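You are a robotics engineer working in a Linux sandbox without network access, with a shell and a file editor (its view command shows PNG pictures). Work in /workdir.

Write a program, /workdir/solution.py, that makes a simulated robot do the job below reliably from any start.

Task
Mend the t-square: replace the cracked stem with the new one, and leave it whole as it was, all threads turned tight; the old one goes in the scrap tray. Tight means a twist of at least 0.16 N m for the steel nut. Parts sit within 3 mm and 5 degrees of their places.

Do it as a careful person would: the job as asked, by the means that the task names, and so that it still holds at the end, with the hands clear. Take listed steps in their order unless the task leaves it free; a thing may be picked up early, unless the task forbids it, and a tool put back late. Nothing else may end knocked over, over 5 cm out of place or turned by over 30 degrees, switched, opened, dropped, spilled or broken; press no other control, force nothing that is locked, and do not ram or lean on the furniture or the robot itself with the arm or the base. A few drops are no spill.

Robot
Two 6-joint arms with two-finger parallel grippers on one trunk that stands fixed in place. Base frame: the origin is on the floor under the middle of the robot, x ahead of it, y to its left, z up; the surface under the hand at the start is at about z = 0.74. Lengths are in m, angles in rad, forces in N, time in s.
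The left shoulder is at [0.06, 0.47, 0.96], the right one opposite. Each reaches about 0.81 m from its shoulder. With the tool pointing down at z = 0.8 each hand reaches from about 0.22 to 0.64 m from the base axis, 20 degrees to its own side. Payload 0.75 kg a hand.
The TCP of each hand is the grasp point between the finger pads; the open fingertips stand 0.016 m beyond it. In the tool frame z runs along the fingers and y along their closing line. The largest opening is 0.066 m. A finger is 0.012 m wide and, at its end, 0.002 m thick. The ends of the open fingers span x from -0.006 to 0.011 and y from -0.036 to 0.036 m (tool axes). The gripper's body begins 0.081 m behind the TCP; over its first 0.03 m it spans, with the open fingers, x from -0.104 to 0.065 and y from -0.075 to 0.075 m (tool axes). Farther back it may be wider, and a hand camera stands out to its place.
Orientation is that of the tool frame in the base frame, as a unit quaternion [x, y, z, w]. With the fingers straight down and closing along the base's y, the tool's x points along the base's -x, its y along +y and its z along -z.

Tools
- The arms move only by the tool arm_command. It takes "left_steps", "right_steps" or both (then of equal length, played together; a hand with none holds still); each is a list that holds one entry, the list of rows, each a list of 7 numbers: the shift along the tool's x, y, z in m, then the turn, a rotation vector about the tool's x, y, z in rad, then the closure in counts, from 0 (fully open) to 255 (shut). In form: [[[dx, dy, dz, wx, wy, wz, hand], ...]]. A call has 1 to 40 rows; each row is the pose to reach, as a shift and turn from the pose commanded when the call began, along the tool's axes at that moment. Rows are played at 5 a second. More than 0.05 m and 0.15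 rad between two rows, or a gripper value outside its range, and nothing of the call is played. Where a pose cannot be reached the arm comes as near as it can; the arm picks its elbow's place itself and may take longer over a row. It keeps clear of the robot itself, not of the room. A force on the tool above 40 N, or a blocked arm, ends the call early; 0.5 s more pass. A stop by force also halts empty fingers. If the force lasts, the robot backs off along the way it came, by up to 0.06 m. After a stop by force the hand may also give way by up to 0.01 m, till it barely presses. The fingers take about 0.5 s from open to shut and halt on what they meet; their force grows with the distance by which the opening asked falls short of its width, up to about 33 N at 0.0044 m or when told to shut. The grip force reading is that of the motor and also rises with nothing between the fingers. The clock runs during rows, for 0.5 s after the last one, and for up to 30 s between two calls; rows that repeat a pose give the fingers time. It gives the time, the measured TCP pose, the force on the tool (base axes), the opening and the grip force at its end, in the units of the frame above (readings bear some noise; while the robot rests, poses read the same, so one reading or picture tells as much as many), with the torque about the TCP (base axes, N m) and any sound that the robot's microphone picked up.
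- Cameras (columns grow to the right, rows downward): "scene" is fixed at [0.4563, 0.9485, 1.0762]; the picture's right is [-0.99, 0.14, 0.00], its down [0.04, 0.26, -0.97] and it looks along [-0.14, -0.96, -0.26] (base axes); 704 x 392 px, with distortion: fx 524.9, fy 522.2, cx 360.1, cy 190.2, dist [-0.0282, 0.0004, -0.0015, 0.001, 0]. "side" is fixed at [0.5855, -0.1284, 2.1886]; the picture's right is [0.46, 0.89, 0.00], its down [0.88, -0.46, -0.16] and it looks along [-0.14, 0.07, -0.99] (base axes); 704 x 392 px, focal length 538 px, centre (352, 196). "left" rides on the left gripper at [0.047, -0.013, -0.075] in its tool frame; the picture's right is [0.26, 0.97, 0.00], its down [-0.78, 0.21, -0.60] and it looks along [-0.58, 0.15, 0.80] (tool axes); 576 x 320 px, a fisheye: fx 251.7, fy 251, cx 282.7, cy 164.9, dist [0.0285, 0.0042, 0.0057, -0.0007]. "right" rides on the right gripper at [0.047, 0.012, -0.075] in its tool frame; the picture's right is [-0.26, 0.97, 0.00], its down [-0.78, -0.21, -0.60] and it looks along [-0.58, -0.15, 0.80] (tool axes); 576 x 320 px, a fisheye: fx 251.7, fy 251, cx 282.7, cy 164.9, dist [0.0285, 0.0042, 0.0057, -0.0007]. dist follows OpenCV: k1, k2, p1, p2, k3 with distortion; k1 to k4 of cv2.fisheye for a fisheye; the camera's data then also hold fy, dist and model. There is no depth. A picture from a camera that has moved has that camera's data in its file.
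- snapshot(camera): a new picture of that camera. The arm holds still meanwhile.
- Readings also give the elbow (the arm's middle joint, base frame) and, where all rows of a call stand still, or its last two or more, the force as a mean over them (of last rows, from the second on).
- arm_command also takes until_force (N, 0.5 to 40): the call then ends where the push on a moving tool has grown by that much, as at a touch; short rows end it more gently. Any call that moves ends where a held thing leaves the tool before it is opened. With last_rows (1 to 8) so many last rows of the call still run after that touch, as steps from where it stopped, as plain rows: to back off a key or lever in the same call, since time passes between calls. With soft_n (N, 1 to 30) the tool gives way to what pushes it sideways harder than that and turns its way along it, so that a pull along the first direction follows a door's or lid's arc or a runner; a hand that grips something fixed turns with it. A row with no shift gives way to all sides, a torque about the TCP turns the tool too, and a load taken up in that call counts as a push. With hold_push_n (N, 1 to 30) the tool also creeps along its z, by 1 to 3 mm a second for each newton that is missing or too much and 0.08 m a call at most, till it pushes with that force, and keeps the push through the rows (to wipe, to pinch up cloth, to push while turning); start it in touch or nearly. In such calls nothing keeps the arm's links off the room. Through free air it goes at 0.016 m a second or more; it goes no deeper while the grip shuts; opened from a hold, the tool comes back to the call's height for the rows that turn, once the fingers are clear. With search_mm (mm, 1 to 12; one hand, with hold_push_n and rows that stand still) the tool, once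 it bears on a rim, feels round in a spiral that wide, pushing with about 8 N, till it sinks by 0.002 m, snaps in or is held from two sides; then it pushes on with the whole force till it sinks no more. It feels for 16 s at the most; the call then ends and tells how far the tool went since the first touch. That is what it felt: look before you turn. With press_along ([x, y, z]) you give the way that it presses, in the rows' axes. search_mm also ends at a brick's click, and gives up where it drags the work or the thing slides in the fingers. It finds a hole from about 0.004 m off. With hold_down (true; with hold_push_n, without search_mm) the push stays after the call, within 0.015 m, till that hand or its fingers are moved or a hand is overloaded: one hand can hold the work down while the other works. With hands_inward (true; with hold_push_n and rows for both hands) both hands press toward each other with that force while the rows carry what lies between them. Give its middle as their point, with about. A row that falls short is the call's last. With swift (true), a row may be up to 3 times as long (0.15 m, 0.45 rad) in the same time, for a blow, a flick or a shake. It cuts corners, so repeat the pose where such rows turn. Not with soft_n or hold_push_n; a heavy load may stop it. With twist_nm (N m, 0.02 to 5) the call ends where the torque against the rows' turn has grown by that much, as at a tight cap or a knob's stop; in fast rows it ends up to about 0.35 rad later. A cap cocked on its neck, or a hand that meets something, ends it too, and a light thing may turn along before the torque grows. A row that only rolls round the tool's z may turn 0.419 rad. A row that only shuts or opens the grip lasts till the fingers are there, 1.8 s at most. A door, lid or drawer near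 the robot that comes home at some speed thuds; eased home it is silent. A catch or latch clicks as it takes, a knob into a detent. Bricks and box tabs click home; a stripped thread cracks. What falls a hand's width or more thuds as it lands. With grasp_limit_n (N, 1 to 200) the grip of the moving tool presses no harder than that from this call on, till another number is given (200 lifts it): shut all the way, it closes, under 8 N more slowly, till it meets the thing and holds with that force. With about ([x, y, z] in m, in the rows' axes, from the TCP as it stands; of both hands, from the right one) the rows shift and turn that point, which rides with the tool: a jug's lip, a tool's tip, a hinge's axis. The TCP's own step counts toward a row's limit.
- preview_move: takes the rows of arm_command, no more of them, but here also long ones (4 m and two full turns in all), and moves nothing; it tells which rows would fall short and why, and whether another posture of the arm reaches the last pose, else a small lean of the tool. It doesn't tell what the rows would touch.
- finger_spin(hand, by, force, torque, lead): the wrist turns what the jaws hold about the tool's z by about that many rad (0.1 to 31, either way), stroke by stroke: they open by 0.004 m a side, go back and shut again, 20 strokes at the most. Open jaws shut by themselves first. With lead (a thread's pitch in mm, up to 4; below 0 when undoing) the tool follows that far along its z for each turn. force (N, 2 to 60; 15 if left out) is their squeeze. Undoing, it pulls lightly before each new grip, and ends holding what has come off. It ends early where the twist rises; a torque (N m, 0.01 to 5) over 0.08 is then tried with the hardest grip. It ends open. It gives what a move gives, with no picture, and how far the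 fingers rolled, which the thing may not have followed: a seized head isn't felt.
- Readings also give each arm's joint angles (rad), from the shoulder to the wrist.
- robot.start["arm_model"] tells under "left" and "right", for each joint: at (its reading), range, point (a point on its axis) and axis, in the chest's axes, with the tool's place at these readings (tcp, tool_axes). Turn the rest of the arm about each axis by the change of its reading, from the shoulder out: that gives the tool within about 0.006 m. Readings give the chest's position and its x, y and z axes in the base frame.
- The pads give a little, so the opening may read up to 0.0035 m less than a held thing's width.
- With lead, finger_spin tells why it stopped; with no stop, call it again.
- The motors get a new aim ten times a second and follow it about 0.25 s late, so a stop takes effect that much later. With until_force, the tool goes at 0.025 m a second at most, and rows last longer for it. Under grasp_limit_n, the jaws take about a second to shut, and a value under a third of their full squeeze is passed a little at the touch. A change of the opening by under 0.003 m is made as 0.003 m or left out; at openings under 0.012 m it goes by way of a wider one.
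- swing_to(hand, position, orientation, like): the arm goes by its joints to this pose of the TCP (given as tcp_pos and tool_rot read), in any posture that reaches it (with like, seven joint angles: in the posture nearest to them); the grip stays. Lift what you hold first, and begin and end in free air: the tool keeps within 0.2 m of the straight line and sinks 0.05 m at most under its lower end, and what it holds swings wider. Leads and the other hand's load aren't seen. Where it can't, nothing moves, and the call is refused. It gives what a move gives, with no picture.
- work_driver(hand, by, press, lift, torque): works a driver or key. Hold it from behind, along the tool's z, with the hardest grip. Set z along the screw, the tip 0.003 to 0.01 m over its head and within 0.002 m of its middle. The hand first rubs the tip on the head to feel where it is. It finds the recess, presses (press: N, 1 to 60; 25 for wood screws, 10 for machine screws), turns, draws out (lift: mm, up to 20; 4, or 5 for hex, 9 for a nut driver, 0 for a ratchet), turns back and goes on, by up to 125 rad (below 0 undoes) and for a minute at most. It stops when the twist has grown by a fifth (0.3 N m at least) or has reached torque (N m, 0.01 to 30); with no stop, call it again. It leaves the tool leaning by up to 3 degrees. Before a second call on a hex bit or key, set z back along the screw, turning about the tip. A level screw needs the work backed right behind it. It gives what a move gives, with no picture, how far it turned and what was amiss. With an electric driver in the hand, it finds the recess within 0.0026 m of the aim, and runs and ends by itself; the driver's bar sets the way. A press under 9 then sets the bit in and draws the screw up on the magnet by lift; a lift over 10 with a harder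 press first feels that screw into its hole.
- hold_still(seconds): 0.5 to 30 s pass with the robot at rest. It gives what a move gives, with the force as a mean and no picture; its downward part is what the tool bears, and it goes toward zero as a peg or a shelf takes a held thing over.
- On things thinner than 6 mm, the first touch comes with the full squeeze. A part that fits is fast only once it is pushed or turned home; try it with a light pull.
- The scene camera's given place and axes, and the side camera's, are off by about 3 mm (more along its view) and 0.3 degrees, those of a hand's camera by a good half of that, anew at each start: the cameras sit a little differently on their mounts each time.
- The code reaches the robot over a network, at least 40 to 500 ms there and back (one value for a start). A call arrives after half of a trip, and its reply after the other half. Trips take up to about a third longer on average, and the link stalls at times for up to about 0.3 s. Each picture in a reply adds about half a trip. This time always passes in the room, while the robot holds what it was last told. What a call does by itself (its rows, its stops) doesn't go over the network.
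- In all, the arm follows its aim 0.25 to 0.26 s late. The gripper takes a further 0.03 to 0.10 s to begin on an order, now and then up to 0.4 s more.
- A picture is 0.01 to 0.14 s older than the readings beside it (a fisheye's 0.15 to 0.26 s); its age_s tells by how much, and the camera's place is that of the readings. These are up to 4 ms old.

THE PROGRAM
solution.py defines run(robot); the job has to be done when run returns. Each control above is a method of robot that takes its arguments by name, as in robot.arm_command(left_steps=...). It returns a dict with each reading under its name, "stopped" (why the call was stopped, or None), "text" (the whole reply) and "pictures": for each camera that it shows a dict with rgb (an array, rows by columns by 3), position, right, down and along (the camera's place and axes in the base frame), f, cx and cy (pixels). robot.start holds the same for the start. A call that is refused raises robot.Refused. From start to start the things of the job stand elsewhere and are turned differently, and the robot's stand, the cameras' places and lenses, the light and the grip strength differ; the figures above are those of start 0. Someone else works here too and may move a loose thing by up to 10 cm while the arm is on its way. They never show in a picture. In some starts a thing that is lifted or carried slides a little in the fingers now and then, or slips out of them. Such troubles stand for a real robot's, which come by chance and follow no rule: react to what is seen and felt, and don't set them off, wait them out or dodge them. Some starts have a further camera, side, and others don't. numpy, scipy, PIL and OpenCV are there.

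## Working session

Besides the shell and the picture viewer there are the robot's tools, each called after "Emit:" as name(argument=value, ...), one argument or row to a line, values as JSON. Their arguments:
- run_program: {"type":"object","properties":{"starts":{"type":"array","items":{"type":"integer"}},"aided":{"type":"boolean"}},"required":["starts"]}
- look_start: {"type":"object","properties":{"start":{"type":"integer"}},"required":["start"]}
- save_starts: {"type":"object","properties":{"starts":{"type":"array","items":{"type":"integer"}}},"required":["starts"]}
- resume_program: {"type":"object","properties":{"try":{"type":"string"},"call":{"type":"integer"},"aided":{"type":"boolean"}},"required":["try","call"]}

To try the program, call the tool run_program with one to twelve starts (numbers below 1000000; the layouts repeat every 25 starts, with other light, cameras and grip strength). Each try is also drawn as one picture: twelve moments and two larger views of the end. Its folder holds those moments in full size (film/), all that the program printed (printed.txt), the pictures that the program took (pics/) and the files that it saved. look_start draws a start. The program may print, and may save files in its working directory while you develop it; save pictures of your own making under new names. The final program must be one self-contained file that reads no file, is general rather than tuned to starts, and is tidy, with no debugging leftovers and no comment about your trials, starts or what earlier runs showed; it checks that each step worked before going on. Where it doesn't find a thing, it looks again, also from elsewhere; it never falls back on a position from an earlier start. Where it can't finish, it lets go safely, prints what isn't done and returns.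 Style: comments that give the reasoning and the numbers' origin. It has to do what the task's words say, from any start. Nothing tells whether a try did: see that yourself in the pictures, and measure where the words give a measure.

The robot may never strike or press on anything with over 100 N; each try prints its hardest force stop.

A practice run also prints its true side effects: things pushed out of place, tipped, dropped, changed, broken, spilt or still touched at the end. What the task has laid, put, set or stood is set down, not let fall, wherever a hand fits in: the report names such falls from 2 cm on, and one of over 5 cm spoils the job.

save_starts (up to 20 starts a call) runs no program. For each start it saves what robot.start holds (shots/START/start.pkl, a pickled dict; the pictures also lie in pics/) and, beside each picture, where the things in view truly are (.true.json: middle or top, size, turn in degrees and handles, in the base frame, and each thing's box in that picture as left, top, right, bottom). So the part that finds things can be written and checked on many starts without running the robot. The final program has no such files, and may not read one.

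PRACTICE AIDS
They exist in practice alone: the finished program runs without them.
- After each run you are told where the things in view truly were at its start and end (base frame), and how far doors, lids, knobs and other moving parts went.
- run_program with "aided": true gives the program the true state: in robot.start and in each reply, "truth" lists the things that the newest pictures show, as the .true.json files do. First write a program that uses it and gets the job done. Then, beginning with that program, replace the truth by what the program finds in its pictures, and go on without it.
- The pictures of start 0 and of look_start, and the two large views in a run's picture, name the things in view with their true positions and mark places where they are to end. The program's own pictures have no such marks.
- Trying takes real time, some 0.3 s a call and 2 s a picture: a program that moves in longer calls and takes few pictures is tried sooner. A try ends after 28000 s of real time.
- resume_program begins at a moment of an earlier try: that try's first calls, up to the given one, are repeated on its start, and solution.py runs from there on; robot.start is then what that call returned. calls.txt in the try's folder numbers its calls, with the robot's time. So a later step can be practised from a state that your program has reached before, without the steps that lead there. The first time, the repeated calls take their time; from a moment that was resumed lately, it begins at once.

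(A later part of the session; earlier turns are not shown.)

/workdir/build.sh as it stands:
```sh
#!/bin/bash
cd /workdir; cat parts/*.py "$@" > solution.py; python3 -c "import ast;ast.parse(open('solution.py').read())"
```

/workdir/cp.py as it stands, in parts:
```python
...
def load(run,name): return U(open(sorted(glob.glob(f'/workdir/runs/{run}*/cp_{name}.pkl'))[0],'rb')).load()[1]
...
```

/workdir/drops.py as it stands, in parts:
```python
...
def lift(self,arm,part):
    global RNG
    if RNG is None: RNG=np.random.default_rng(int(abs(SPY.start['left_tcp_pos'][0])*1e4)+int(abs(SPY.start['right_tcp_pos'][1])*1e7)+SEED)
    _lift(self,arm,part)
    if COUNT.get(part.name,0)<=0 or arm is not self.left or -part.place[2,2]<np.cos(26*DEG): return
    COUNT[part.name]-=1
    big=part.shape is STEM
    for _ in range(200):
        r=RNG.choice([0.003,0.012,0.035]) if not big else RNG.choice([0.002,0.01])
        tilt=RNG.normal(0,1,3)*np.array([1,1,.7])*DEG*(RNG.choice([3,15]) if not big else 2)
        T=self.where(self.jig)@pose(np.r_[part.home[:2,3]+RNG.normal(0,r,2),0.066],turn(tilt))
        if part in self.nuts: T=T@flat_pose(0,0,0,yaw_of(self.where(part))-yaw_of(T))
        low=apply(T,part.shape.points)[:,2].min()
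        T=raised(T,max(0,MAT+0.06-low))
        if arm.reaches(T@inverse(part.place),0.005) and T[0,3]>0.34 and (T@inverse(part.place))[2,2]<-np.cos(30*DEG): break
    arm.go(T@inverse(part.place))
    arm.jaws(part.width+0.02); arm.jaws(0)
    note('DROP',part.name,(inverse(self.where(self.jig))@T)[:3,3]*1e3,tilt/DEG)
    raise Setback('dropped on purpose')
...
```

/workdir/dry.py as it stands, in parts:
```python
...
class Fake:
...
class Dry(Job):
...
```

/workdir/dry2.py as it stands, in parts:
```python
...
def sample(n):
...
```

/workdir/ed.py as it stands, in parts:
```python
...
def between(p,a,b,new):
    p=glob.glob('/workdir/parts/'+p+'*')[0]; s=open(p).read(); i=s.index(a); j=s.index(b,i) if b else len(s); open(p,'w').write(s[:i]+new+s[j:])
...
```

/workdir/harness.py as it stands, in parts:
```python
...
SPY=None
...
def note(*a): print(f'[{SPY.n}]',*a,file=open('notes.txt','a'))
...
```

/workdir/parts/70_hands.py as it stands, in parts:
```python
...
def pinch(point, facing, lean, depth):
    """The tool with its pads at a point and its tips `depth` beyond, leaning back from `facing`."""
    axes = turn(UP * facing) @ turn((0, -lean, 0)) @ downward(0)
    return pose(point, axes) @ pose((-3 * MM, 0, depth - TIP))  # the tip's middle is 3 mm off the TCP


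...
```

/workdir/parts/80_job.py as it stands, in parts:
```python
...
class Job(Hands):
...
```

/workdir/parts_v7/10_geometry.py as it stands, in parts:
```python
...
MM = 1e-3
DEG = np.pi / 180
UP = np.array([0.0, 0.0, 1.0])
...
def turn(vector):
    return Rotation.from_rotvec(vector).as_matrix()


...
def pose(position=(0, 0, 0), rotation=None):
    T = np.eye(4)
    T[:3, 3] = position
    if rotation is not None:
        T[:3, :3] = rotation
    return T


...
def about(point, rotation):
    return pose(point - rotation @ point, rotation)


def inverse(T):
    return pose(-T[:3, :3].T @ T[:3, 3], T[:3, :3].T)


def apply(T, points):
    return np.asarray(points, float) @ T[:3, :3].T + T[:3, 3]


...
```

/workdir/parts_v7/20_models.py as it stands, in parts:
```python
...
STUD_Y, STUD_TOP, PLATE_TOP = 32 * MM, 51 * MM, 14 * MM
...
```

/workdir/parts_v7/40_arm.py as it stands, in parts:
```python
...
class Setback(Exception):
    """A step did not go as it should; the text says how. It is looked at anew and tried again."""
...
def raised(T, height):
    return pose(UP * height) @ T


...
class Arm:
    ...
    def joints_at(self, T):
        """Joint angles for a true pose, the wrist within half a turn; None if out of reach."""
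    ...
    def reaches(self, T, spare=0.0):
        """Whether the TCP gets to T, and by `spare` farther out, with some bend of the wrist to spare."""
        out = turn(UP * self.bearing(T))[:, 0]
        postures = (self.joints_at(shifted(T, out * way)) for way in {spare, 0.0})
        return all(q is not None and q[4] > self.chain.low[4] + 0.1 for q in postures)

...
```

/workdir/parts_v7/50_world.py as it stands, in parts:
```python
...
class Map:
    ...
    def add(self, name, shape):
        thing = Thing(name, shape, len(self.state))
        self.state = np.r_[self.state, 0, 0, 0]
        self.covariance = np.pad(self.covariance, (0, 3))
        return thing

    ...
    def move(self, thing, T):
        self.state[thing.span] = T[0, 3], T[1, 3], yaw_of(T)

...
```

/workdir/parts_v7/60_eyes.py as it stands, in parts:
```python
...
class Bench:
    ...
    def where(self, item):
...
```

```bash
cd /workdir && cat > ret.py <<'E'
from dev import *
np.set_printoptions(precision=2,suppress=True,linewidth=220)
for d in sorted(glob.glob(f'runs/{sys.argv[1]}*')):
    L=pickle.load(open(d+'/log.pkl','rb')); print(d); seq=[]
    for n,a,k,r in L+[(0,'',{},{})]:
        R=k.get('left_steps',[[[0]*7]])[0]
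        if len(R)==1 and abs(abs(R[0][5])-.05)<1e-9:
            N=[t for t in r['truth'] if t['name']=='steel nut' and 'centre' in t]; H=[t for t in r['truth'] if t['name'].startswith('walnut')]
            t=min(N,key=lambda t:np.linalg.norm(np.array(t['centre'])-r['left_tcp_pos']))
            seq.append((np.sign(R[0][5]),r['left_ft_torque'][2],(t['yaw']-H[0]['yaw']+180)%360-180,r['left_grasp_force']))
        elif seq:
            S=np.array(seq); print(n,'tighten' if S[0,0]>0 else 'loosen ','g%.0f'%S[0,3],' '.join('%d@%d'%(round(100*s[0]*s[1]),s[2]) for s in S)); seq=[]
E
python3 ret.py 035
```

```text
runs/035_start125
49 loosen  g33 16@0 7@0 10@0 8@0 15@1 17@3 12@6 12@9 8@12 6@15 0@18 6@20 3@24 3@27
71 loosen  g33 7@29 7@33 6@35 0@38 4@41 5@44 5@47 9@50 5@52 3@55 1@58 1@61 5@64 1@67
172 loosen  g33 8@0 7@0 11@1 21@2 17@5 12@9 13@11 12@14 6@18 6@20 3@23 4@26 -2@29 1@32
193 loosen  g32 7@35 8@37 8@40 3@43 5@46 6@49 4@52 4@55 1@57 8@60 8@63 5@66 2@69 7@72
472 tighten g32 21@-99 28@-99 28@-101 35@-103
580 tighten g34 20@70 16@67 12@66 19@66 16@66 10@66 13@66 19@65 21@64 23@62 28@60 30@58
607 loosen  g33 24@-104 22@-102 23@-99 13@-96 16@-93 12@-90 3@-86 8@-84 5@-80 2@-78 0@-75 5@-72 1@-69 7@-66
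627 loosen  g33 2@-64 1@-61 3@-58 3@-55 1@-52 1@-49 2@-47 3@-44 2@-41 2@-38 2@-36 -1@-33 1@-30 5@-27
649 loosen  g33 5@57 15@57 19@58 24@60 24@62 19@65 21@68 13@71 9@74 12@77
669 loosen  g33 7@80 8@83 5@86 5@89 0@92 3@95 4@98 3@102 5@103 6@107 3@110 3@113 6@115 9@119
runs/035_start131
69 loosen  g27 12@0 16@1 7@1 9@1 20@0 16@3 20@5 7@9 13@12 1@15 10@18 4@20 5@24 -1@26
89 loosen  g27 1@31 2@34 5@37 0@40 4@43 3@46 3@49 5@52 3@55 7@57 2@60 0@63 4@66 0@69
190 loosen  g27 13@0 8@1 15@1 17@0 15@3 14@5 16@8 11@12 7@15 7@18 8@21
212 loosen  g27 8@23 6@27 10@29 7@32 -1@35 8@38 2@41 0@44 1@47 3@49 3@52 3@55 1@58 4@61
495 tighten g27 14@50 18@48 18@46 24@44 28@42 29@40
614 tighten g27 20@57 18@54 24@52 27@49 32@47
641 loosen  g27 21@41 22@44 16@47 13@50 8@53 6@57 5@60 6@63 1@65 5@68 -2@71 5@74 0@77 4@80
664 loosen  g27 1@84 4@86 2@89 4@92 4@95 2@97 3@101 4@103 3@106 4@109 0@112 2@115 7@117 2@120
693 loosen  g27 24@48 27@51 22@54 20@57 12@60 15@63 8@66 6@69 9@72 6@75 4@78 5@81 3@84 5@87
712 loosen  g28 7@89 7@92 2@95 2@98 5@101 2@103 4@106 -1@109 6@112 0@115 5@117 7@120 8@123 5@126
runs/035_start21
48 loosen  g21 0@0 10@0 18@0 22@1 16@4 8@8 6@10 6@13 6@17 5@19 2@22 -1@25 1@28 -1@31
69 loosen  g21 5@33 -2@34 -1@37 4@39 -1@43 0@45 7@48 -2@51 1@54 4@56 2@59 6@62 4@64 3@67
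173 loosen  g21 16@1 17@2 17@5 11@9 16@12 6@15 6@19 8@21 1@24 2@27 6@30 6@33
194 loosen  g21 2@35 0@38 0@41 -1@44 4@47 1@49 0@52 0@55 5@58 5@61 0@64 2@67 5@69 -1@72
474 tighten g21 7@50 6@50 7@50 17@49 31@49 19@47 24@46 24@46 20@45 14@45 19@45 11@45 11@45 5@45
494 tighten g21 14@45 8@45 10@45 5@45 14@45 14@45 23@45 19@45 21@44 24@44 11@44 17@44 12@44
594 tighten g21 13@50 11@50 5@49 6@49 10@49 11@49 26@47 20@45 22@44 22@42 22@40 26@40 18@40 23@40
615 tighten g21 18@40 16@40 13@39 14@39 15@39 8@39 17@39 9@39 16@39 20@39 31@39 23@39
634 loosen  g20 18@45 16@44 18@44 13@44 8@44 5@44
656 loosen  g21 15@45 22@45 10@45 9@45 9@45 10@45 12@45 14@45 26@46 16@48 15@51 15@54 7@57 15@60
678 loosen  g21 8@39 5@39 13@38 21@39 25@39 21@42 19@45 16@48 17@51 10@54
698 loosen  g21 5@57 7@60 2@63 -1@66 5@69 6@72 -1@75 3@78 -2@81 10@83 1@86 0@89 -1@92 7@94
```

```bash
cd /workdir && cat > p.py <<'E'
from dry2 import *
tr,far=sample(126); r=Fake(1); j=Dry(r,tr); J=tr['setting jig']; arm=j.left
for lean in (0,10,20,30,40):
  for side in(-1,1):
    g=pinch((0, side * 0.058, PLATE_TOP + 4 * MM), -side * np.pi / 2, lean * DEG, 1.5 * MM)
    print(lean,side,[(arm.reaches(raised(J@g,up),0),arm.reaches(raised(J@g,up),.008),None if arm.joints_at(raised(J@g,up)) is None else np.round(arm.joints_at(raised(J@g,up)),2)) for up in (0,.07)])
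print(arm.chain.low,arm.chain.high)
E
python3 p.py | cut -c1-200
```

```text
0 -1 [(False, False, None), (False, False, None)]
0 1 [(False, False, None), (False, False, None)]
10 -1 [(False, False, None), (False, False, None)]
10 1 [(False, False, None), (False, False, None)]
20 -1 [(False, False, None), (True, False, array([ 0.94,  1.11,  0.5 , -0.34,  1.44,  1.31]))]
20 1 [(False, False, None), (False, False, None)]
30 -1 [(True, False, array([ 1.  ,  1.15,  0.7 , -0.55,  1.21,  1.52])), (True, True, array([ 1.  ,  1.05,  0.67, -0.52,  1.33,  1.45]))]
30 1 [(False, False, None), (False, False, None)]
40 -1 [(True, False, array([ 1.05,  1.15,  0.77, -0.75,  1.19,  1.67])), (True, True, array([ 1.05,  1.03,  0.77, -0.72,  1.28,  1.59]))]
40 1 [(False, False, None), (False, False, None)]
[-3.05 -1.82  0.03 -3.05  0.2  -3.05] [3.05 1.22 3.11 3.05 2.2  3.05]
```

```bash
cd /workdir && python3 - <<'E'
from ed import *
between('80','''        grip = next((grip for grip in grips if all(''','''        if grip is None:
            raise Setback("the setting jig is out''','''        ends = [raised(self.where(jig) @ T, up) for T in (pose(), goal) for up in (0, 0.07)]
        grip = next((grip for spare in (self.SPARE, 0) for grip in grips
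                     if all(arm.reaches(T @ grip, spare) for T in ends)), None)
''')
E
python3 dry2.py 126 127 | cut -c1-200; cat parts/10_geometry.py parts/30_fit.py
```

```text
126 far 0.658 0.53,0.03,-70 0.45,0.22,9 0.59,-0.39,-174 q5 0.31 step 0.28 l50/13 r260/8 r260/8  slid ok
from contextlib import suppress
from functools import cached_property
from itertools import islice

import cv2
import numpy as np
from scipy.ndimage import maximum_filter1d
from scipy.spatial.transform import Rotation

MM = 1e-3
DEG = np.pi / 180
UP = np.array([0.0, 0.0, 1.0])


# ---------------------------------------------------------------- poses (4 x 4 matrices)

def turn(vector):
    return Rotation.from_rotvec(vector).as_matrix()


def turn_of(matrix):
    return Rotation.from_matrix(matrix).as_rotvec()


def pose(position=(0, 0, 0), rotation=None):
    T = np.eye(4)
    T[:3, 3] = position
    if rotation is not None:
        T[:3, :3] = rotation
    return T


def flat_pose(x, y, z, yaw=0.0):
    return pose((x, y, z), turn(UP * yaw))


def about(point, rotation):
    return pose(point - rotation @ point, rotation)


def inverse(T):
    return pose(-T[:3, :3].T @ T[:3, 3], T[:3, :3].T)


def apply(T, points):
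    return np.asarray(points, float) @ T[:3, :3].T + T[:3, 3]


def nudge(step):
    """The pose that a shift and a rotation vector, six numbers in all, stand for."""
    return pose(step[:3], turn(step[3:]))


def step_of(T):
    return np.r_[T[:3, 3], turn_of(T[:3, :3])]


def carry_over(T):
    """6 x 6 matrix that rewrites a small step in T's own axes as a step in the outer axes."""
    R, p = T[:3, :3], T[:3, 3]
    return np.block([[R, np.cross(p, R.T).T], [np.zeros((3, 3)), R]])


def spread(shift, angle):
    """Covariance of a step from standard deviations, one or three for each half."""
    return np.diag(np.r_[np.broadcast_to(shift, 3), np.broadcast_to(angle, 3)] ** 2)


def yaw_of(T):
    return np.arctan2(T[1, 0], T[0, 0])


def tilt_of(T):
    return np.arccos(np.clip(T[2, 2], -1, 1))


def wrap(angle, period=2 * np.pi):
    return (angle + period / 2) % period - period / 2


def unit(v):
    v = np.asarray(v, float)
    return v / (np.linalg.norm(v, axis=-1, keepdims=True) + 1e-12)


# ---------------------------------------------------------------- pictures

class View:
    """One picture with its lens. `pose` is the camera's place as the robot gives it."""

    def __init__(self, picture):
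        self.rgb = np.asarray(picture["rgb"], np.float32)
        self.height, self.width = self.rgb.shape[:2]
        self.focal = np.array([picture["f"], picture.get("fy", picture["f"])])
        self.centre = np.array([picture["cx"], picture["cy"]])
        self.fisheye = picture.get("model") == "fisheye"
        self.dist = np.r_[picture.get("dist", []), np.zeros(5)][:5]
        axes = np.array([picture["right"], picture["down"], picture["along"]]).T
        self.pose = pose(picture["position"], Rotation.from_matrix(axes).as_matrix())
        # In logarithms a shadow only adds a constant, so an edge keeps its contrast in the
        # shade of the hand. The 6 grey levels keep the grain of black pixels from blowing up.
        self.log = np.log(cv2.GaussianBlur(self.rgb, (0, 0), 0.6) + 6)

    def project(self, points):
        """Pixels of points in camera axes (OpenCV's two lens models)."""
        x, y, z = np.moveaxis(np.asarray(points, float), -1, 0)
        k = self.dist
        if self.fisheye:
            r = np.hypot(x, y) + 1e-12
            t = np.minimum(np.arctan2(r, z), 2.0)
            scale = t * (1 + k[0] * t**2 + k[1] * t**4 + k[2] * t**6 + k[3] * t**8) / r
            u, v = x * scale, y * scale
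        else:
            z = np.maximum(z, 0.5 * np.hypot(x, y) + 1e-9)
            x, y = x / z, y / z
            r2 = x * x + y * y
            radial = 1 + k[0] * r2 + k[1] * r2**2 + k[4] * r2**3
            u = x * radial + 2 * k[2] * x * y + k[3] * (r2 + 2 * x * x)
            v = y * radial + 2 * k[3] * x * y + k[2] * (r2 + 2 * y * y)
        return np.stack([u, v], -1) * self.focal + self.centre

    def rays(self, pixels):
        """Unit directions, in camera axes, of the hand camera's pixels."""
        xy = (np.asarray(pixels, float) - self.centre) / self.focal
        r = np.linalg.norm(xy, axis=-1, keepdims=True) + 1e-12
        t, k = np.minimum(r, 1.6), self.dist
        for _ in range(6):
            t = np.minimum(r, 1.6) / (1 + k[0] * t**2 + k[1] * t**4 + k[2] * t**6 + k[3] * t**8)
        return np.concatenate([xy / r * np.sin(t), np.cos(t)], -1)

    def inside(self, pixels, margin=3):
        u, v = pixels[..., 0], pixels[..., 1]
        ok = (u > margin) & (v > margin) & (u < self.width - 1 - margin) & (v < self.height - 1 - margin)
        if self.fisheye:  # its picture is a disc as wide as the frame
            ok &= np.linalg.norm(pixels - self.centre, axis=-1) < 0.485 * self.width - margin
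        return ok

    def sample(self, image, pixels):
        """Values of `image` at a 2-D array of pixels."""
        pixels = np.asarray(pixels, np.float32)
        return cv2.remap(image, pixels[..., 0], pixels[..., 1], cv2.INTER_LINEAR,
                         borderMode=cv2.BORDER_REPLICATE)


# ---------------------------------------------------------------- fitting shapes to pictures

class Edges:
    """Edge points in camera axes, with their pixels, normals and the colour step to expect."""

    def __init__(self, view, points, tangents, contrast=None, any_hue=False):
        self.view, self.points, self.tangents = view, points, tangents
        self.contrast, self.any_hue = contrast, any_hue
        self.pixels = view.project(points)
        self.along = unit(view.project(points + 1e-5 * tangents) - self.pixels)
        self.normal = np.c_[-self.along[:, 1], self.along[:, 0]]

    def only(self, keep):
        contrast = None if self.contrast is None else self.contrast[keep]
        return Edges(self.view, self.points[keep], self.tangents[keep], contrast, self.any_hue)

    def jacobian(self):
        """Pixels that each point moves along its normal for a small step in camera axes."""
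        moved = [self.view.project(self.points + 1e-6 * e) - self.pixels for e in np.eye(3)]
        shift = np.stack([(m * self.normal).sum(1) for m in moved], 1) / 1e-6
        return np.c_[shift, np.cross(self.points, shift)]

    def profiles(self, image, offsets):
        """The picture across each edge, averaged over 3 pixels along it against the grain."""
        grid = self.pixels[:, None] + offsets[None, :, None] * self.normal[:, None]
        return sum(self.view.sample(image, grid + k * self.along[:, None]) for k in (-1, 0, 1)) / 3

    def answer(self, before, after):
        """How well steps in log colour (point x offset x channel) agree with the expected one, 0 to 1.

        Shadows change brightness but not hue, so hue counts three times as much. Where no
        step is given, any will do that stands out of the grain.
        """
        def stretched(c):
            grey = c.mean(-1, keepdims=True)
            return grey + (c - grey) * (0 if self.any_hue else 3)
        want, got = stretched(self.contrast)[:, None], stretched(after - before)
        size = np.linalg.norm(want, axis=-1)
        along = (want * got).sum(-1) / (size + 1e-9)
        stray = np.sqrt(np.maximum((got**2).sum(-1) - along**2, 0))
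        grain = 0.02 + 4 * np.exp(-(before + after).mean(-1) / 2)  # about 4 grey levels
        strength = np.where(size > 0, along - 0.6 * stray, np.linalg.norm(after - before, axis=-1) - grain)
        return np.tanh(np.maximum(strength, 0) / (0.15 + 0.25 * size))

    def table(self, reach):
        """Agreement at whole-pixel offsets from -reach to reach along each normal."""
        values = self.profiles(self.view.log, np.arange(-reach - 1, reach + 2.0))
        return self.answer(values[:, :-2], values[:, 2:])

    def locate(self, reach):
        """Offset and agreement of the best edge near each point, to a fraction of a pixel."""
        offsets = np.arange(-reach - 1, reach + 1.01, 0.5)
        values = self.profiles(self.view.rgb, offsets) + 6
        step = values[:, 4:] - values[:, :-4]
        agreement = self.answer(np.log(values[:, :-4]), np.log(values[:, 4:]))
        # The logarithm would pull the edge to its dark side, so the peak is taken on grey levels.
        step = step / values.mean(1, keepdims=True)
        slope = np.where(self.contrast.any(1)[:, None], (step * unit(self.contrast)[:, None]).sum(-1),
                         np.linalg.norm(step, axis=-1))
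        peak = np.zeros(slope.shape, bool)
        peak[:, 1:-1] = (slope[:, 1:-1] >= slope[:, :-2]) & (slope[:, 1:-1] > slope[:, 2:])
        offsets = offsets[2:-2]
        merit = peak * agreement * np.exp(-0.5 * (offsets / reach) ** 2)
        rows, k = np.arange(len(slope)), np.clip(merit.argmax(1), 1, len(offsets) - 2)
        a, b, c = slope[rows, k - 1], slope[rows, k], slope[rows, k + 1]
        fraction = np.clip((a - c) / (2 * (a - 2 * b + c) - 1e-9), -0.5, 0.5)
        return offsets[k] + 0.5 * fraction, (peak * agreement)[rows, k]


def visible_edges(view, shape, T, others=(), hidden=None):
    """The rim points of a shape that the camera sees and that part two different colours."""
    edges = Edges(view, apply(T, shape.points), shape.tangents @ T[:3, :3].T)
    keep = view.inside(edges.pixels) & (edges.points[:, 2] > 0.01)
    if hidden is not None:
        keep &= view.sample(hidden, edges.pixels[None])[0] == 0
    edges, owner = edges.only(keep), shape.owner[keep]
    distance = np.linalg.norm(edges.points, axis=1)
    colours, own, covered = [], False, False
    for offset in (-1.2, 1.2, -0.15, 0.15):
        rays = view.rays(edges.pixels + offset * edges.normal)
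        depth, colour, which = shape.hit(T, rays)
        colour[np.isinf(depth)] = LOG_COLOUR["mat"]
        for other, place in others:
            other_depth, other_colour, _ = other.hit(place, rays)
            nearer = other_depth < depth
            depth[nearer], colour[nearer], which[nearer] = other_depth[nearer], other_colour[nearer], -1
        colours.append(colour)
        if abs(offset) < 1:
            own, covered = own | (which == owner), covered | (which != owner) & (depth < distance - MM)
    edges.contrast = colours[1] - colours[0]
    close = colours[3] - colours[2]
    # The fold between two faces of one material may be lit either way, so it is left out.
    keep = own & ~covered & close.any(1) & (np.abs(np.abs(close) + SIDE_SHADE).max(1) > 0.001)
    # Glossy parts mirror the room and holes show what lies below: either may be the lighter side.
    shiny = np.array([prism.material in ("steel", "collar", "strip", "hole") for prism in shape.prisms])[owner]
    edges.contrast[shiny] = 0
    keep &= shiny | (np.linalg.norm(close, axis=1) > 0.1) & ((unit(close) * unit(edges.contrast)).sum(1) > 0.8)
    keep &= np.abs((unit(edges.points) * edges.tangents).sum(1)) < 0.97
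    return edges.only(keep)


class Fit:
    """A pose in camera axes with its covariance, and how well the picture bears it out."""

    def __init__(self, T, expected, covariance=None):
        self.T, self.expected, self.covariance = T, expected, covariance
        self.count = self.share = self.missing = self.support = self.endwise = self.weakest = self.evidence = self.merit = 0

    def judge(self, edges, found):
        lit = edges.profiles(edges.view.rgb, np.array([-2.0, 2.0])).mean(2).max(1) > 25
        self.count, self.share, self.missing = int(found.sum()), found.mean(), (lit & ~found).mean()
        # In the hand's shadow an edge may drown in the grain; there a miss counts only a third.
        weight = np.where(found | lit, 1, 1 / 3)
        self.support = self.count / weight.sum()
        # Only ends and holes show a slide along a long thing: those that 2 mm move by a pixel.
        motion = np.abs(edges.jacobian() @ carry_over(self.T)[:, :2]) * 2 * MM
        ends = weight[:, None] * np.minimum(motion, 1)
        borne_out = (ends[found].sum(0) + 1) / (ends.sum(0) + 1.5)  # the place in its own x, and in y
        self.endwise, self.weakest = borne_out[0], borne_out.min()
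        self.evidence = (weight + 2 * ends[:, 0]) @ np.where(found, 1, -0.5)
        self.edges, self.found, self.lit = edges, found, lit  # DEV
        return self


def search(edges, covariance):
    """The step within the prior that brings most points onto edges: a shrinking random search."""
    J, rng = edges.jacobian(), np.random.default_rng(0)
    root = np.linalg.cholesky(covariance + 1e-14 * np.eye(6))
    motion = J @ root
    reach = int(np.clip(3 * np.percentile(np.linalg.norm(motion, axis=1), 80), 4, 70))
    table = edges.table(reach)
    rows = np.arange(len(J))
    samples = np.vstack([np.zeros(6), 1.2 * rng.standard_normal((6000, 6))])
    blur = reach / 9
    while True:
        width = 2 * int(blur) + 1
        wide = cv2.blur(maximum_filter1d(table, width, axis=1), (width, 1))
        wide = np.pad(wide - 0.8 * wide.mean(1, keepdims=True), ((0, 0), (1, 1)))
        index = np.clip(np.rint(samples @ motion.T).astype(int) + reach + 1, 0, 2 * reach + 2)
        score = wide[rows, index].mean(1) - 0.002 * (samples**2).sum(1)
        best = samples[np.argsort(-score)[:40]]
        if blur < 0.6:
            return root @ best[0]
        # Scatter anew around the best, by as much as moves the points about one blur width.
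        local = np.linalg.inv(motion.T @ motion / len(J) / (0.6 * blur) ** 2 + 4 * np.eye(6))
        scatter = rng.standard_normal((2000, 6)) @ np.linalg.cholesky(local).T
        samples = np.vstack([best, np.repeat(best, 50, 0) + scatter])
        blur *= 0.7


def fit(edges_at, guess, covariance, least=12):
    """Fits a pose to a picture. `edges_at(T)` gives the edges to expect at a pose."""
    edges, prior = edges_at(guess), np.linalg.inv(covariance + 1e-14 * np.eye(6))
    expected = len(edges.points)
    if expected < least:
        return Fit(guess, expected)
    T = nudge(search(edges.only(slice(None, None, 1 + expected // 400)), covariance)) @ guess
    for reach in (4, 3, 2, 2):
        edges = edges_at(T)
        if len(edges.points) < least:
            return Fit(T, expected)
        offset, agreement = edges.locate(reach)
        J, step, error = edges.jacobian(), np.zeros(6), step_of(T @ inverse(guess))
        for _ in range(5):
            miss = offset - J @ step
            # Neighbouring points err together, so each counts as good to a whole pixel only.
            weight = agreement**2 / (1 + (miss / (0.3 * reach)) ** 2) ** 2
            information = J.T @ (weight[:, None] * J)
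            step = np.linalg.solve(information + prior, J.T @ (weight * offset) - prior @ error)
        T = nudge(step) @ T
    found = (agreement > 0.3) & (np.abs(offset - J @ step) < 1.0)
    return Fit(T, expected, np.linalg.inv(information + prior)).judge(edges, found)


def fit_long(edges_at, guess, covariance):
    """Long edges fit however far a thing is slid along its x, so if its ends do not, it is slid."""
    first = fit(edges_at, guess, covariance)
    if first.support < 0.4 or first.endwise > 0.6:
        return first
    along = carry_over(first.T)[:, 0] * 4 * MM
    fits = [fit(edges_at, T @ pose((way * MM, 0, 0)), covariance + np.outer(along, along))
            for T, way in zip([guess, first.T] * 4, (-30, -20, -10, 0, 0, 10, 20, 30))]
    best = max(fits, key=lambda found: found.evidence)
    # Eight more tries have more chances to fit by luck, so the best has to be clearly better.
    better = best.evidence > first.evidence + 15 + 0.1 * first.expected
    return best if better and best.endwise > 0.5 and best.support > 0.6 else first


def finger_points(points, side, opening):
    return (np.array(points, float) * MM + [0, opening / 2, 0]) * [1, side, 1]


def finger_edges(view, tool, opening):
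    """The fingers' outline: dark inside, lighter outside, whatever lies behind it."""
    points, tangents, within = [], [], []
    for side in (1, -1):
        for a, b, inner, count in FINGER_LINES:
            a, b, inner = finger_points([a, b, inner], side, opening)
            points += list(np.linspace(a, b, count))
            tangents += [unit(b - a)] * count
            within += [inner] * count
    edges = Edges(view, apply(tool, points), np.array(tangents) @ tool[:3, :3].T, any_hue=True)
    outward = np.sign(((edges.pixels - view.project(apply(tool, within))) * edges.normal).sum(1))
    edges.contrast = outward[:, None] * np.ones(3)
    return edges.only(view.inside(edges.pixels, 8))


def finger_mask(view, tool, opening):
    mask = np.zeros((view.height, view.width), np.uint8)
    for side in (1, -1):
        for hull in FINGER_HULLS:
            corners = apply(tool, finger_points(hull, side, opening))
            # Straight edges bend in a fisheye, so points between the corners are added.
            cloud = np.vstack([(1 - t) * corners[:, None] + t * corners for t in (0, 0.25, 0.5)])
            outline = cv2.convexHull(view.project(cloud.reshape(-1, 3)).astype(np.int32))
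            cv2.fillConvexPoly(mask, outline, 1)
    return cv2.dilate(mask, np.ones((9, 9), np.uint8)).astype(np.float32)


class Group(Shape):
    """Several shapes that lie together, each at its own pose."""

    def __init__(self, members):
        self.prisms, self.planes, points, tangents, owner = [], [], [], [], []
        for shape, T in members:
            owner.append(shape.owner + len(self.prisms))
            self.prisms += shape.prisms
            for normal, offset in shape.planes:
                normal = normal @ T[:3, :3].T
                self.planes.append((normal, offset + normal @ T[:3, 3]))
            points.append(apply(T, shape.points))
            tangents.append(shape.tangents @ T[:3, :3].T)
        self.points, self.tangents = np.vstack(points), np.vstack(tangents)
        self.owner = np.concatenate(owner)
```

```bash
cd /workdir && cat parts/35_find.py
```

```text
# ---------------------------------------------------------------- searching a picture for a shape

def hues(log):
    """Red against green, and green against blue."""
    return np.stack([log[..., 0] - log[..., 1], log[..., 1] - log[..., 2]], -1)


def kinds(hue, mat):
    """How much a hue looks like mat, grey, wood or the tray's red, going by the mat's own hue."""
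    known = hues(np.array([LOG_COLOUR[name] for name in ("mat", "plate", "maple", "tray")]))
    known[3] = (known[2] + known[3]) / 2  # glare and shade leave the red much paler
    distance = (((hue - mat)[..., None, :] - (known - known[0])) ** 2).sum(-1)
    weight = np.exp(-(distance - distance.min(-1, keepdims=True)) / (2 * 0.09**2))
    return weight / weight.sum(-1, keepdims=True)


def colours_at(view, pixels, clear):
    """The kinds of colour at some pixels, fading out in the dark."""
    flat = view.sample(cv2.GaussianBlur(view.log, (0, 0), 1.2), pixels)
    hue, grey = hues(flat), flat.mean(-1)
    # In glare the red is cut off first, which would make pale wood look green.
    hue[..., 0] = np.where(flat[..., 0] > np.log(250), hue.max(-1), hue[..., 0])
    # A camera's colour cast shifts all hues alike, by up to 0.08; the lit mat shows how.
    mat = hues(LOG_COLOUR["mat"])
    like = clear & (grey > np.log(60)) & (np.linalg.norm(hue - mat, axis=-1) < 0.13)
    if like.sum() > 100:
        mat = np.median(hue[like], 0)
    return kinds(hue, mat) * np.clip(np.exp(grey) / 40, 0, 1)[..., None]


def colour_plan(shape, cell):
    """Places on and around a shape, seen from above, and each kind of colour's worth there."""
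    low, high = shape.points[:, :2].min(0) - 0.02, shape.points[:, :2].max(0) + 0.02
    grid = np.stack(np.meshgrid(*[np.arange(a, b, cell / 2) for a, b in zip(low, high)]), -1)
    places = grid.reshape(-1, 2)
    depth, colour, _ = shape.hit(pose(-100 * UP), unit(np.c_[places, np.full(len(places), -100)]))
    on = np.isfinite(depth)
    width = 2 * int(0.018 / (cell / 2)) + 1
    near = cv2.dilate(on.reshape(grid.shape[:2]).astype(np.uint8), np.ones((width, width), np.uint8))
    around = (near.ravel() > 0) & ~on
    kind = kinds(hues(colour), hues(LOG_COLOUR["mat"])).argmax(1)
    own = np.bincount(kind[on], minlength=4) > 0.2 * on.sum()
    # Each of the shape's main colours has an equal say, and so has the absence of them around it.
    worth = np.zeros((len(places), 4))
    worth[around] = np.where(own, -1, 1) / around.sum()
    for k in range(4):
        cells = on & (kind == k)
        worth[cells] = np.where(np.arange(4) == k, 1, -1) / max(cells.sum(), 0.2 * on.sum())
    return places, worth / np.abs(worth[:, 0]).sum()


def doubled(x, y):
    """A direction with its angle doubled, so that an edge looks the same from either side."""
    return np.stack([x * x - y * y, 2 * x * y], -1)


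def likely_poses(view, camera, shape, height, count):
    """Scores and level poses at which a shape's plan best matches the picture, laid flat at a height.

    Big things go by their colours, which a lean of the camera by some degrees leaves in place.
    Nuts and strip have none of their own, so they go by the direction of their edges.
    """
    # The plane is sampled around what the middle of the picture's upper half shows.
    eye, sight = inverse(camera)[:3, 3], unit([0, -0.3, 1]) @ camera[:3, :3]
    distance = (height - eye[2]) / sight[2]
    by_colour = shape not in (NUT, STRIP)
    cell = 6 * MM if by_colour else 1.5 * MM
    line, (x, y, _) = np.arange(-1.4 * distance, 1.4 * distance, cell), eye + distance * sight
    grid = np.stack(np.broadcast_arrays(x + line, y + line[:, None], height), -1)
    pixels = view.project(apply(camera, grid))
    clear = view.inside(pixels) & (view.sample(view.blocked, pixels) == 0)
    if not clear.any():
        return []
    if by_colour:
        features = colours_at(view, pixels, clear)
        places, worth = colour_plan(shape, cell)
    else:
        flat = view.sample(view.log, pixels)
        features = doubled(*np.gradient(flat, axis=(1, 0))).sum(2)
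        features /= np.linalg.norm(features, axis=-1, keepdims=True) + 0.1**2
        top = (shape.points[:, 2] > shape.points[:, 2].max() - MM)
        places = shape.points[top, :2]
        # Many things have two long edges, so the strip's round ends count more.
        weight = 1 + 2.0 * (np.abs(shape.tangents[top, 0]) > 0.3) * (shape is STRIP)
    features = cv2.GaussianBlur((features * clear[..., None]).astype(np.float32), (0, 0), 0.8)
    middle = (places.min(0) + places.max(0)) / 2
    half = int(np.linalg.norm(places - middle, axis=1).max() / cell) + 2
    features = np.pad(features, ((half, half), (half, half), (0, 0)))
    period = 1 if shape is NUT else 180 if shape is STRIP else 360
    yaws = np.arange(0, period, 4) * DEG
    scores = []
    for yaw in yaws:
        R = turn(UP * yaw)[:2, :2]
        if not by_colour:
            along = shape.tangents[top, :2] @ R.T
            worth = doubled(along[:, 1], -along[:, 0]) * weight[:, None] / weight.sum()
        column, row = (np.rint((places - middle) @ R.T / cell).astype(int) + half).T
        stencil = np.zeros((2 * half + 1, 2 * half + 1, worth.shape[1]), np.float32)
        np.add.at(stencil, (row, column), worth)
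        scores.append(cv2.matchTemplate(features, stencil, cv2.TM_CCORR))
    scores, poses = np.array(scores), []
    if shape is NUT:  # it mirrors the room, so in the hand's shadow it is a bright spot however it lies
        grey = flat.mean(-1)
        around = [np.roll(cv2.blur(grey, (5, 5)), np.rint(0.019 / cell * np.array([np.cos(a), np.sin(a)])).astype(int), (0, 1))
                  for a in np.arange(8) * np.pi / 4]
        scores += np.clip(cv2.blur(grey, (7, 7)) - np.sort(around, 0)[-2], 0, 0.4) * clear
    for _ in range(count):
        k, row, column = np.unravel_index(scores.argmax(), scores.shape)
        poses.append((scores.max(), flat_pose(*grid[row, column], yaws[k]) @ pose(np.r_[-middle, 0])))
        similar = np.abs(wrap(yaws - yaws[k], period * DEG)) < 20 * DEG
        scores[similar, max(row - 7, 0):row + 8, max(column - 7, 0):column + 8] = -np.inf
    return poses
```

```bash
cd /workdir && python3 - <<'E'
import json,glob,collections
c=collections.Counter()
for f in glob.glob('/workdir/shots/*/pics/000_left.json')+glob.glob('/workdir/shots/*/pics/000_right.json')+glob.glob('/workdir/runs/03*/pics/000_left.json'):
    j=json.load(open(f)); c[j.get('model'),len(j.get('dist',[]))]+=1
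print(c)
E
cat > moves.py <<'E'

# ======== emulates someone moving things: the belief is shifted instead
RNG=None; DONE=set()
def rng():
    global RNG
    if RNG is None: RNG=np.random.default_rng(int(abs(SPY.start['left_tcp_pos'][0])*1e4)+int(abs(SPY.start['right_tcp_pos'][1])*1e7))
    return RNG
def jolt(self,item,key):
    if key in DONE: return
    DONE.add(key); g=rng(); a=g.uniform(0,6.28); r=g.uniform(.02,.1); turn_=g.uniform(-20,20)*DEG
    T=self.where(item); c=apply(T,item.shape.middle)
    T=pose((r*np.cos(a),r*np.sin(a),0))@about(c,turn(UP*turn_))@T
    if item in self.things: self.map.move(item,T)
    else: item.place=inverse(self.where(item.holder))@T; item.sure=False
    note('JOLT',item.name,'%.0f mm %.0f deg, turn %.0f'%(r*1e3,a/DEG,turn_/DEG))
_take=Job.take
def take(self,arm,part,grips=None):
    if part is self.new and part.holder is self.board: jolt(self,self.board,'board')
    elif part in (self.strip,*self.nuts) and not part.on_studs and part.holder is not arm and self.old.holder is self.tray: jolt(self,part,part.name)
    _take(self,arm,part,grips)
Job.take=take
_lay=Job.lay_stem
def lay_stem(self,arm,stem,thing,place,gap):
    jolt(self,thing,'tray'); _lay(self,arm,stem,thing,place,gap)
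Job.lay_stem=lay_stem
_put=Job.put_on
def put_on(self,arm,part,seat):
    if part is self.new: jolt(self,self.jig,'jig2')
    _put(self,arm,part,seat)
Job.put_on=put_on
_loosen=Job.loosen
def loosen(self,nut):
    jolt(self,self.jig,'jig1'); _loosen(self,nut)
Job.loosen=loosen
E
./build.sh harness.py moves.py; cp -r parts/* parts_v7/
```

```text
Counter({('fisheye', 4): 115})
```

Emit:
run_program(
  starts=[0,2,5,8,11,19],
  aided=true,
)

```text
start 0: the program ran to its end; ended at 1387 s after 727 calls; force stops 0; side effects: none; picture: runs/036_start0/film.png
truly, at the start (base frame, m): setting jig middle [0.376, 0.007, 0.754], turned -95.0 degrees; walnut square head middle [0.389, 0.146, 0.772], turned -95.0 degrees; new stem middle [0.463, -0.309, 0.762], turned -171.0 degrees; clamp strip middle [0.389, 0.146, 0.777], turned -95.0 degrees; steel nut middle [0.357, 0.149, 0.787], turned -95.0 degrees; steel nut middle [0.42, 0.143, 0.787], turned -95.0 degrees; cracked stem middle [0.376, 0.013, 0.771], turned -95.0 degrees; scrap tray top [0.464, 0.329, 0.744], turned 10.0 degrees; scrap tray middle [0.464, 0.329, 0.755], turned 10.0 degrees; spare stem board middle [0.463, -0.309, 0.75], turned -171.0 degrees
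truly, at the end (base frame, m): setting jig middle [0.376, 0.006, 0.754], turned -95.0 degrees; walnut square head middle [0.39, 0.145, 0.772], turned -96.0 degrees; new stem middle [0.376, 0.012, 0.771], turned -96.0 degrees; clamp strip middle [0.39, 0.145, 0.777], turned -96.0 degrees; steel nut middle [0.358, 0.148, 0.787], turned 148.0 degrees; steel nut middle [0.422, 0.142, 0.787], turned -75.0 degrees; cracked stem middle [0.468, 0.329, 0.746], turned 9.0 degrees; scrap tray top [0.464, 0.329, 0.744], turned 10.0 degrees; spare stem board middle [0.463, -0.309, 0.75], turned -171.0 degrees; scrap tray middle [0.464, 0.329, 0.755], turned 10.0 degrees
setback: the setting jig is not where it was
setback: the cracked stem is not where it was
setback: the spare stem board is not where it was
setback: the setting jig is not where it was
setback: the setting jig is nowhere to be seen, or cannot be got at
setback: the left hand cannot get at the clamp strip
setback: the first nut is not where it was
setback: the second nut is not where it was
the t-square is mended

start 2: the program ran to its end; ended at 1387 s after 738 calls; force stops 0; side effects: none; picture: runs/036_start2/film.png
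truly, at the start (base frame, m): setting jig middle [0.559, 0.004, 0.754], turned -46.0 degrees; walnut square head middle [0.461, 0.105, 0.772], turned -46.0 degrees; new stem middle [0.495, -0.304, 0.762], turned 169.0 degrees; clamp strip middle [0.461, 0.105, 0.777], turned -46.0 degrees; steel nut middle [0.438, 0.083, 0.787], turned -46.0 degrees; steel nut middle [0.485, 0.127, 0.787], turned -46.0 degrees; cracked stem middle [0.554, 0.009, 0.771], turned -46.0 degrees; scrap tray top [0.506, 0.337, 0.744], turned -7.0 degrees; scrap tray middle [0.506, 0.337, 0.755], turned -7.0 degrees; spare stem board middle [0.495, -0.304, 0.75], turned 169.0 degrees
truly, at the end (base frame, m): setting jig middle [0.559, 0.004, 0.754], turned -46.0 degrees; walnut square head middle [0.462, 0.105, 0.772], turned -46.0 degrees; new stem middle [0.554, 0.008, 0.771], turned -47.0 degrees; clamp strip middle [0.462, 0.105, 0.777], turned -47.0 degrees; steel nut middle [0.439, 0.083, 0.787], turned -24.0 degrees; steel nut middle [0.485, 0.127, 0.787], turned -30.0 degrees; cracked stem middle [0.511, 0.335, 0.746], turned -7.0 degrees; scrap tray top [0.506, 0.337, 0.744], turned -7.0 degrees; spare stem board middle [0.495, -0.304, 0.75], turned 169.0 degrees; scrap tray middle [0.506, 0.337, 0.755], turned -7.0 degrees
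setback: the setting jig is not where it was
setback: the scrap tray is not where it was
setback: the scrap tray is nowhere to be seen, or cannot be got at
setback: the spare stem board is not where it was
setback: the left arm cannot reach [0.51 0.   0.82]
setback: the setting jig is not where it was
setback: the clamp strip is not where it was
setback: the left hand cannot get at the first nut
setback: the left hand cannot get at the second nut
the t-square is mended

start 5: the program ran to its end; ended at 1246 s after 631 calls; force stops 0; side effects: none; picture: runs/036_start5/film.png
truly, at the start (base frame, m): setting jig middle [0.485, 0.037, 0.754], turned -88.0 degrees; walnut square head middle [0.481, 0.177, 0.772], turned -88.0 degrees; new stem middle [0.437, -0.256, 0.762], turned 170.0 degrees; clamp strip middle [0.481, 0.177, 0.777], turned -88.0 degrees; steel nut middle [0.449, 0.176, 0.787], turned -88.0 degrees; steel nut middle [0.513, 0.178, 0.787], turned -88.0 degrees; cracked stem middle [0.485, 0.043, 0.771], turned -88.0 degrees; scrap tray top [0.474, 0.308, 0.744], turned -1.0 degrees; scrap tray middle [0.474, 0.308, 0.755], turned -1.0 degrees; spare stem board middle [0.437, -0.256, 0.75], turned 170.0 degrees
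truly, at the end (base frame, m): setting jig middle [0.485, 0.037, 0.754], turned -89.0 degrees; walnut square head middle [0.482, 0.176, 0.772], turned -89.0 degrees; new stem middle [0.3, 0.351, 0.772], turned -91.0 degrees; clamp strip middle [0.355, 0.162, 0.744], turned 1.0 degrees; steel nut middle [0.424, 0.11, 0.76], turned -81.0 degrees; steel nut middle [0.425, 0.063, 0.76], turned -77.0 degrees; cracked stem middle [0.48, 0.307, 0.746], turned -1.0 degrees; scrap tray top [0.474, 0.308, 0.744], turned -1.0 degrees; spare stem board middle [0.437, -0.256, 0.75], turned 170.0 degrees; scrap tray middle [0.474, 0.308, 0.755], turned -1.0 degrees
setback: the setting jig is not where it was
setback: the scrap tray is not where it was
setback: the scrap tray is nowhere to be seen, or cannot be got at
setback: the spare stem board is not where it was
setback: the setting jig is not where it was
setback: the setting jig is nowhere to be seen, or cannot be got at
setback: the setting jig is nowhere to be seen, or cannot be got at
setback: the setting jig is nowhere to be seen, or cannot be got at
setback: the setting jig is nowhere to be seen, or cannot be got at
setback: the setting jig is nowhere to be seen, or cannot be got at
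setback: the setting jig is nowhere to be seen, or cannot be got at
not done: fit the new stem; fit the clamp strip; screw the first nut tight; screw the second nut tight

start 8: the program ran to its end; ended at 765 s after 353 calls; force stops 0; side effects: none; picture: runs/036_start8/film.png
truly, at the start (base frame, m): setting jig middle [0.562, 0.061, 0.754], turned -65.0 degrees; walnut square head middle [0.503, 0.188, 0.772], turned -65.0 degrees; new stem middle [0.429, -0.25, 0.762], turned -175.0 degrees; clamp strip middle [0.503, 0.188, 0.777], turned -65.0 degrees; steel nut middle [0.474, 0.175, 0.787], turned -65.0 degrees; steel nut middle [0.532, 0.201, 0.787], turned -65.0 degrees; cracked stem middle [0.559, 0.066, 0.771], turned -65.0 degrees; scrap tray top [0.463, 0.363, 0.744], turned -4.0 degrees; spare stem board middle [0.429, -0.25, 0.75], turned -175.0 degrees; scrap tray middle [0.463, 0.363, 0.755], turned -4.0 degrees
truly, at the end (base frame, m): setting jig middle [0.562, 0.061, 0.754], turned -65.0 degrees; walnut square head middle [0.504, 0.188, 0.772], turned -65.0 degrees; new stem middle [0.429, -0.25, 0.762], turned -175.0 degrees; clamp strip middle [0.401, 0.228, 0.744], turned -65.0 degrees; steel nut middle [0.478, 0.108, 0.76], turned -50.0 degrees; steel nut middle [0.48, 0.254, 0.746], turned -45.0 degrees; cracked stem middle [0.591, 0.043, 0.756], turned 14.0 degrees; scrap tray top [0.463, 0.363, 0.744], turned -4.0 degrees; spare stem board middle [0.429, -0.25, 0.75], turned -175.0 degrees; scrap tray middle [0.463, 0.363, 0.755], turned -4.0 degrees
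setback: the setting jig is not where it was
setback: the scrap tray is not where it was
setback: the scrap tray is nowhere to be seen, or cannot be got at
setback: the left hand cannot get at the cracked stem
setback: the left hand cannot get at the cracked stem
setback: the left hand cannot get at the cracked stem
setback: the cracked stem is nowhere to be seen, or cannot be got at
setback: the cracked stem is nowhere to be seen, or cannot be got at
setback: the cracked stem is nowhere to be seen, or cannot be got at
not done: lay the cracked stem in the scrap tray; fit the new stem; fit the clamp strip; screw the first nut tight; screw the second nut tight

start 11: the program ran to its end; ended at 1513 s after 904 calls; force stops 0; side effects: none; picture: runs/036_start11/film.png
truly, at the start (base frame, m): setting jig middle [0.537, 0.007, 0.754], turned -83.0 degrees; walnut square head middle [0.521, 0.146, 0.772], turned -83.0 degrees; new stem middle [0.455, -0.302, 0.762], turned -174.0 degrees; clamp strip middle [0.521, 0.146, 0.777], turned -83.0 degrees; steel nut middle [0.489, 0.142, 0.787], turned -83.0 degrees; steel nut middle [0.553, 0.15, 0.787], turned -83.0 degrees; cracked stem middle [0.536, 0.013, 0.771], turned -83.0 degrees; scrap tray top [0.489, 0.32, 0.744], turned -2.0 degrees; spare stem board middle [0.455, -0.302, 0.75], turned -174.0 degrees; scrap tray middle [0.489, 0.32, 0.755], turned -2.0 degrees
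truly, at the end (base frame, m): setting jig middle [0.534, 0.004, 0.754], turned -83.0 degrees; walnut square head middle [0.518, 0.143, 0.772], turned -83.0 degrees; new stem middle [0.533, 0.011, 0.771], turned -83.0 degrees; clamp strip middle [0.518, 0.144, 0.777], turned -83.0 degrees; steel nut middle [0.486, 0.14, 0.787], turned 137.0 degrees; steel nut middle [0.549, 0.147, 0.787], turned -64.0 degrees; cracked stem middle [0.493, 0.348, 0.746], turned -2.0 degrees; scrap tray top [0.491, 0.352, 0.744], turned -2.0 degrees; spare stem board middle [0.455, -0.302, 0.75], turned -174.0 degrees; scrap tray middle [0.491, 0.352, 0.755], turned -2.0 degrees
setback: the setting jig is not where it was
setback: the cracked stem is not where it was
setback: the spare stem board is not where it was
setback: the setting jig is not where it was
setback: the setting jig is nowhere to be seen, or cannot be got at
setback: the setting jig is nowhere to be seen, or cannot be got at
setback: the left hand cannot get at the clamp strip
setback: the left hand cannot get at the clamp strip
setback: the first nut is not where it was
setback: the left hand cannot get at the second nut
the t-square is mended

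start 19: the program ran to its end; ended at 1452 s after 719 calls; force stops 0; side effects: none; picture: runs/036_start19/film.png
truly, at the start (base frame, m): setting jig middle [0.437, 0.035, 0.754], turned -93.0 degrees; walnut square head middle [0.445, 0.174, 0.772], turned -93.0 degrees; new stem middle [0.432, -0.262, 0.762], turned 166.0 degrees; clamp strip middle [0.445, 0.174, 0.777], turned -93.0 degrees; steel nut middle [0.413, 0.176, 0.787], turned -93.0 degrees; steel nut middle [0.477, 0.173, 0.787], turned -93.0 degrees; cracked stem middle [0.437, 0.041, 0.771], turned -93.0 degrees; scrap tray top [0.445, 0.312, 0.744], turned 0.0 degrees; scrap tray middle [0.445, 0.312, 0.755], turned 0.0 degrees; spare stem board middle [0.432, -0.262, 0.75], turned 166.0 degrees
truly, at the end (base frame, m): setting jig middle [0.438, 0.034, 0.754], turned -93.0 degrees; walnut square head middle [0.446, 0.174, 0.772], turned -94.0 degrees; new stem middle [0.438, 0.039, 0.771], turned -94.0 degrees; clamp strip middle [0.447, 0.173, 0.777], turned -94.0 degrees; steel nut middle [0.414, 0.176, 0.787], turned -101.0 degrees; steel nut middle [0.478, 0.171, 0.787], turned -91.0 degrees; cracked stem middle [0.47, 0.314, 0.746], turned 1.0 degrees; scrap tray top [0.445, 0.312, 0.744], turned 0.0 degrees; spare stem board middle [0.432, -0.262, 0.75], turned 166.0 degrees; scrap tray middle [0.445, 0.312, 0.755], turned 0.0 degrees
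setback: the setting jig is not where it was
setback: the spare stem board is not where it was
setback: the setting jig is not where it was
setback: the setting jig is nowhere to be seen, or cannot be got at
setback: the setting jig is nowhere to be seen, or cannot be got at
setback: the left hand cannot get at the clamp strip
setback: the left hand cannot get at the first nut
setback: the left hand cannot get at the second nut
the t-square is mended
```

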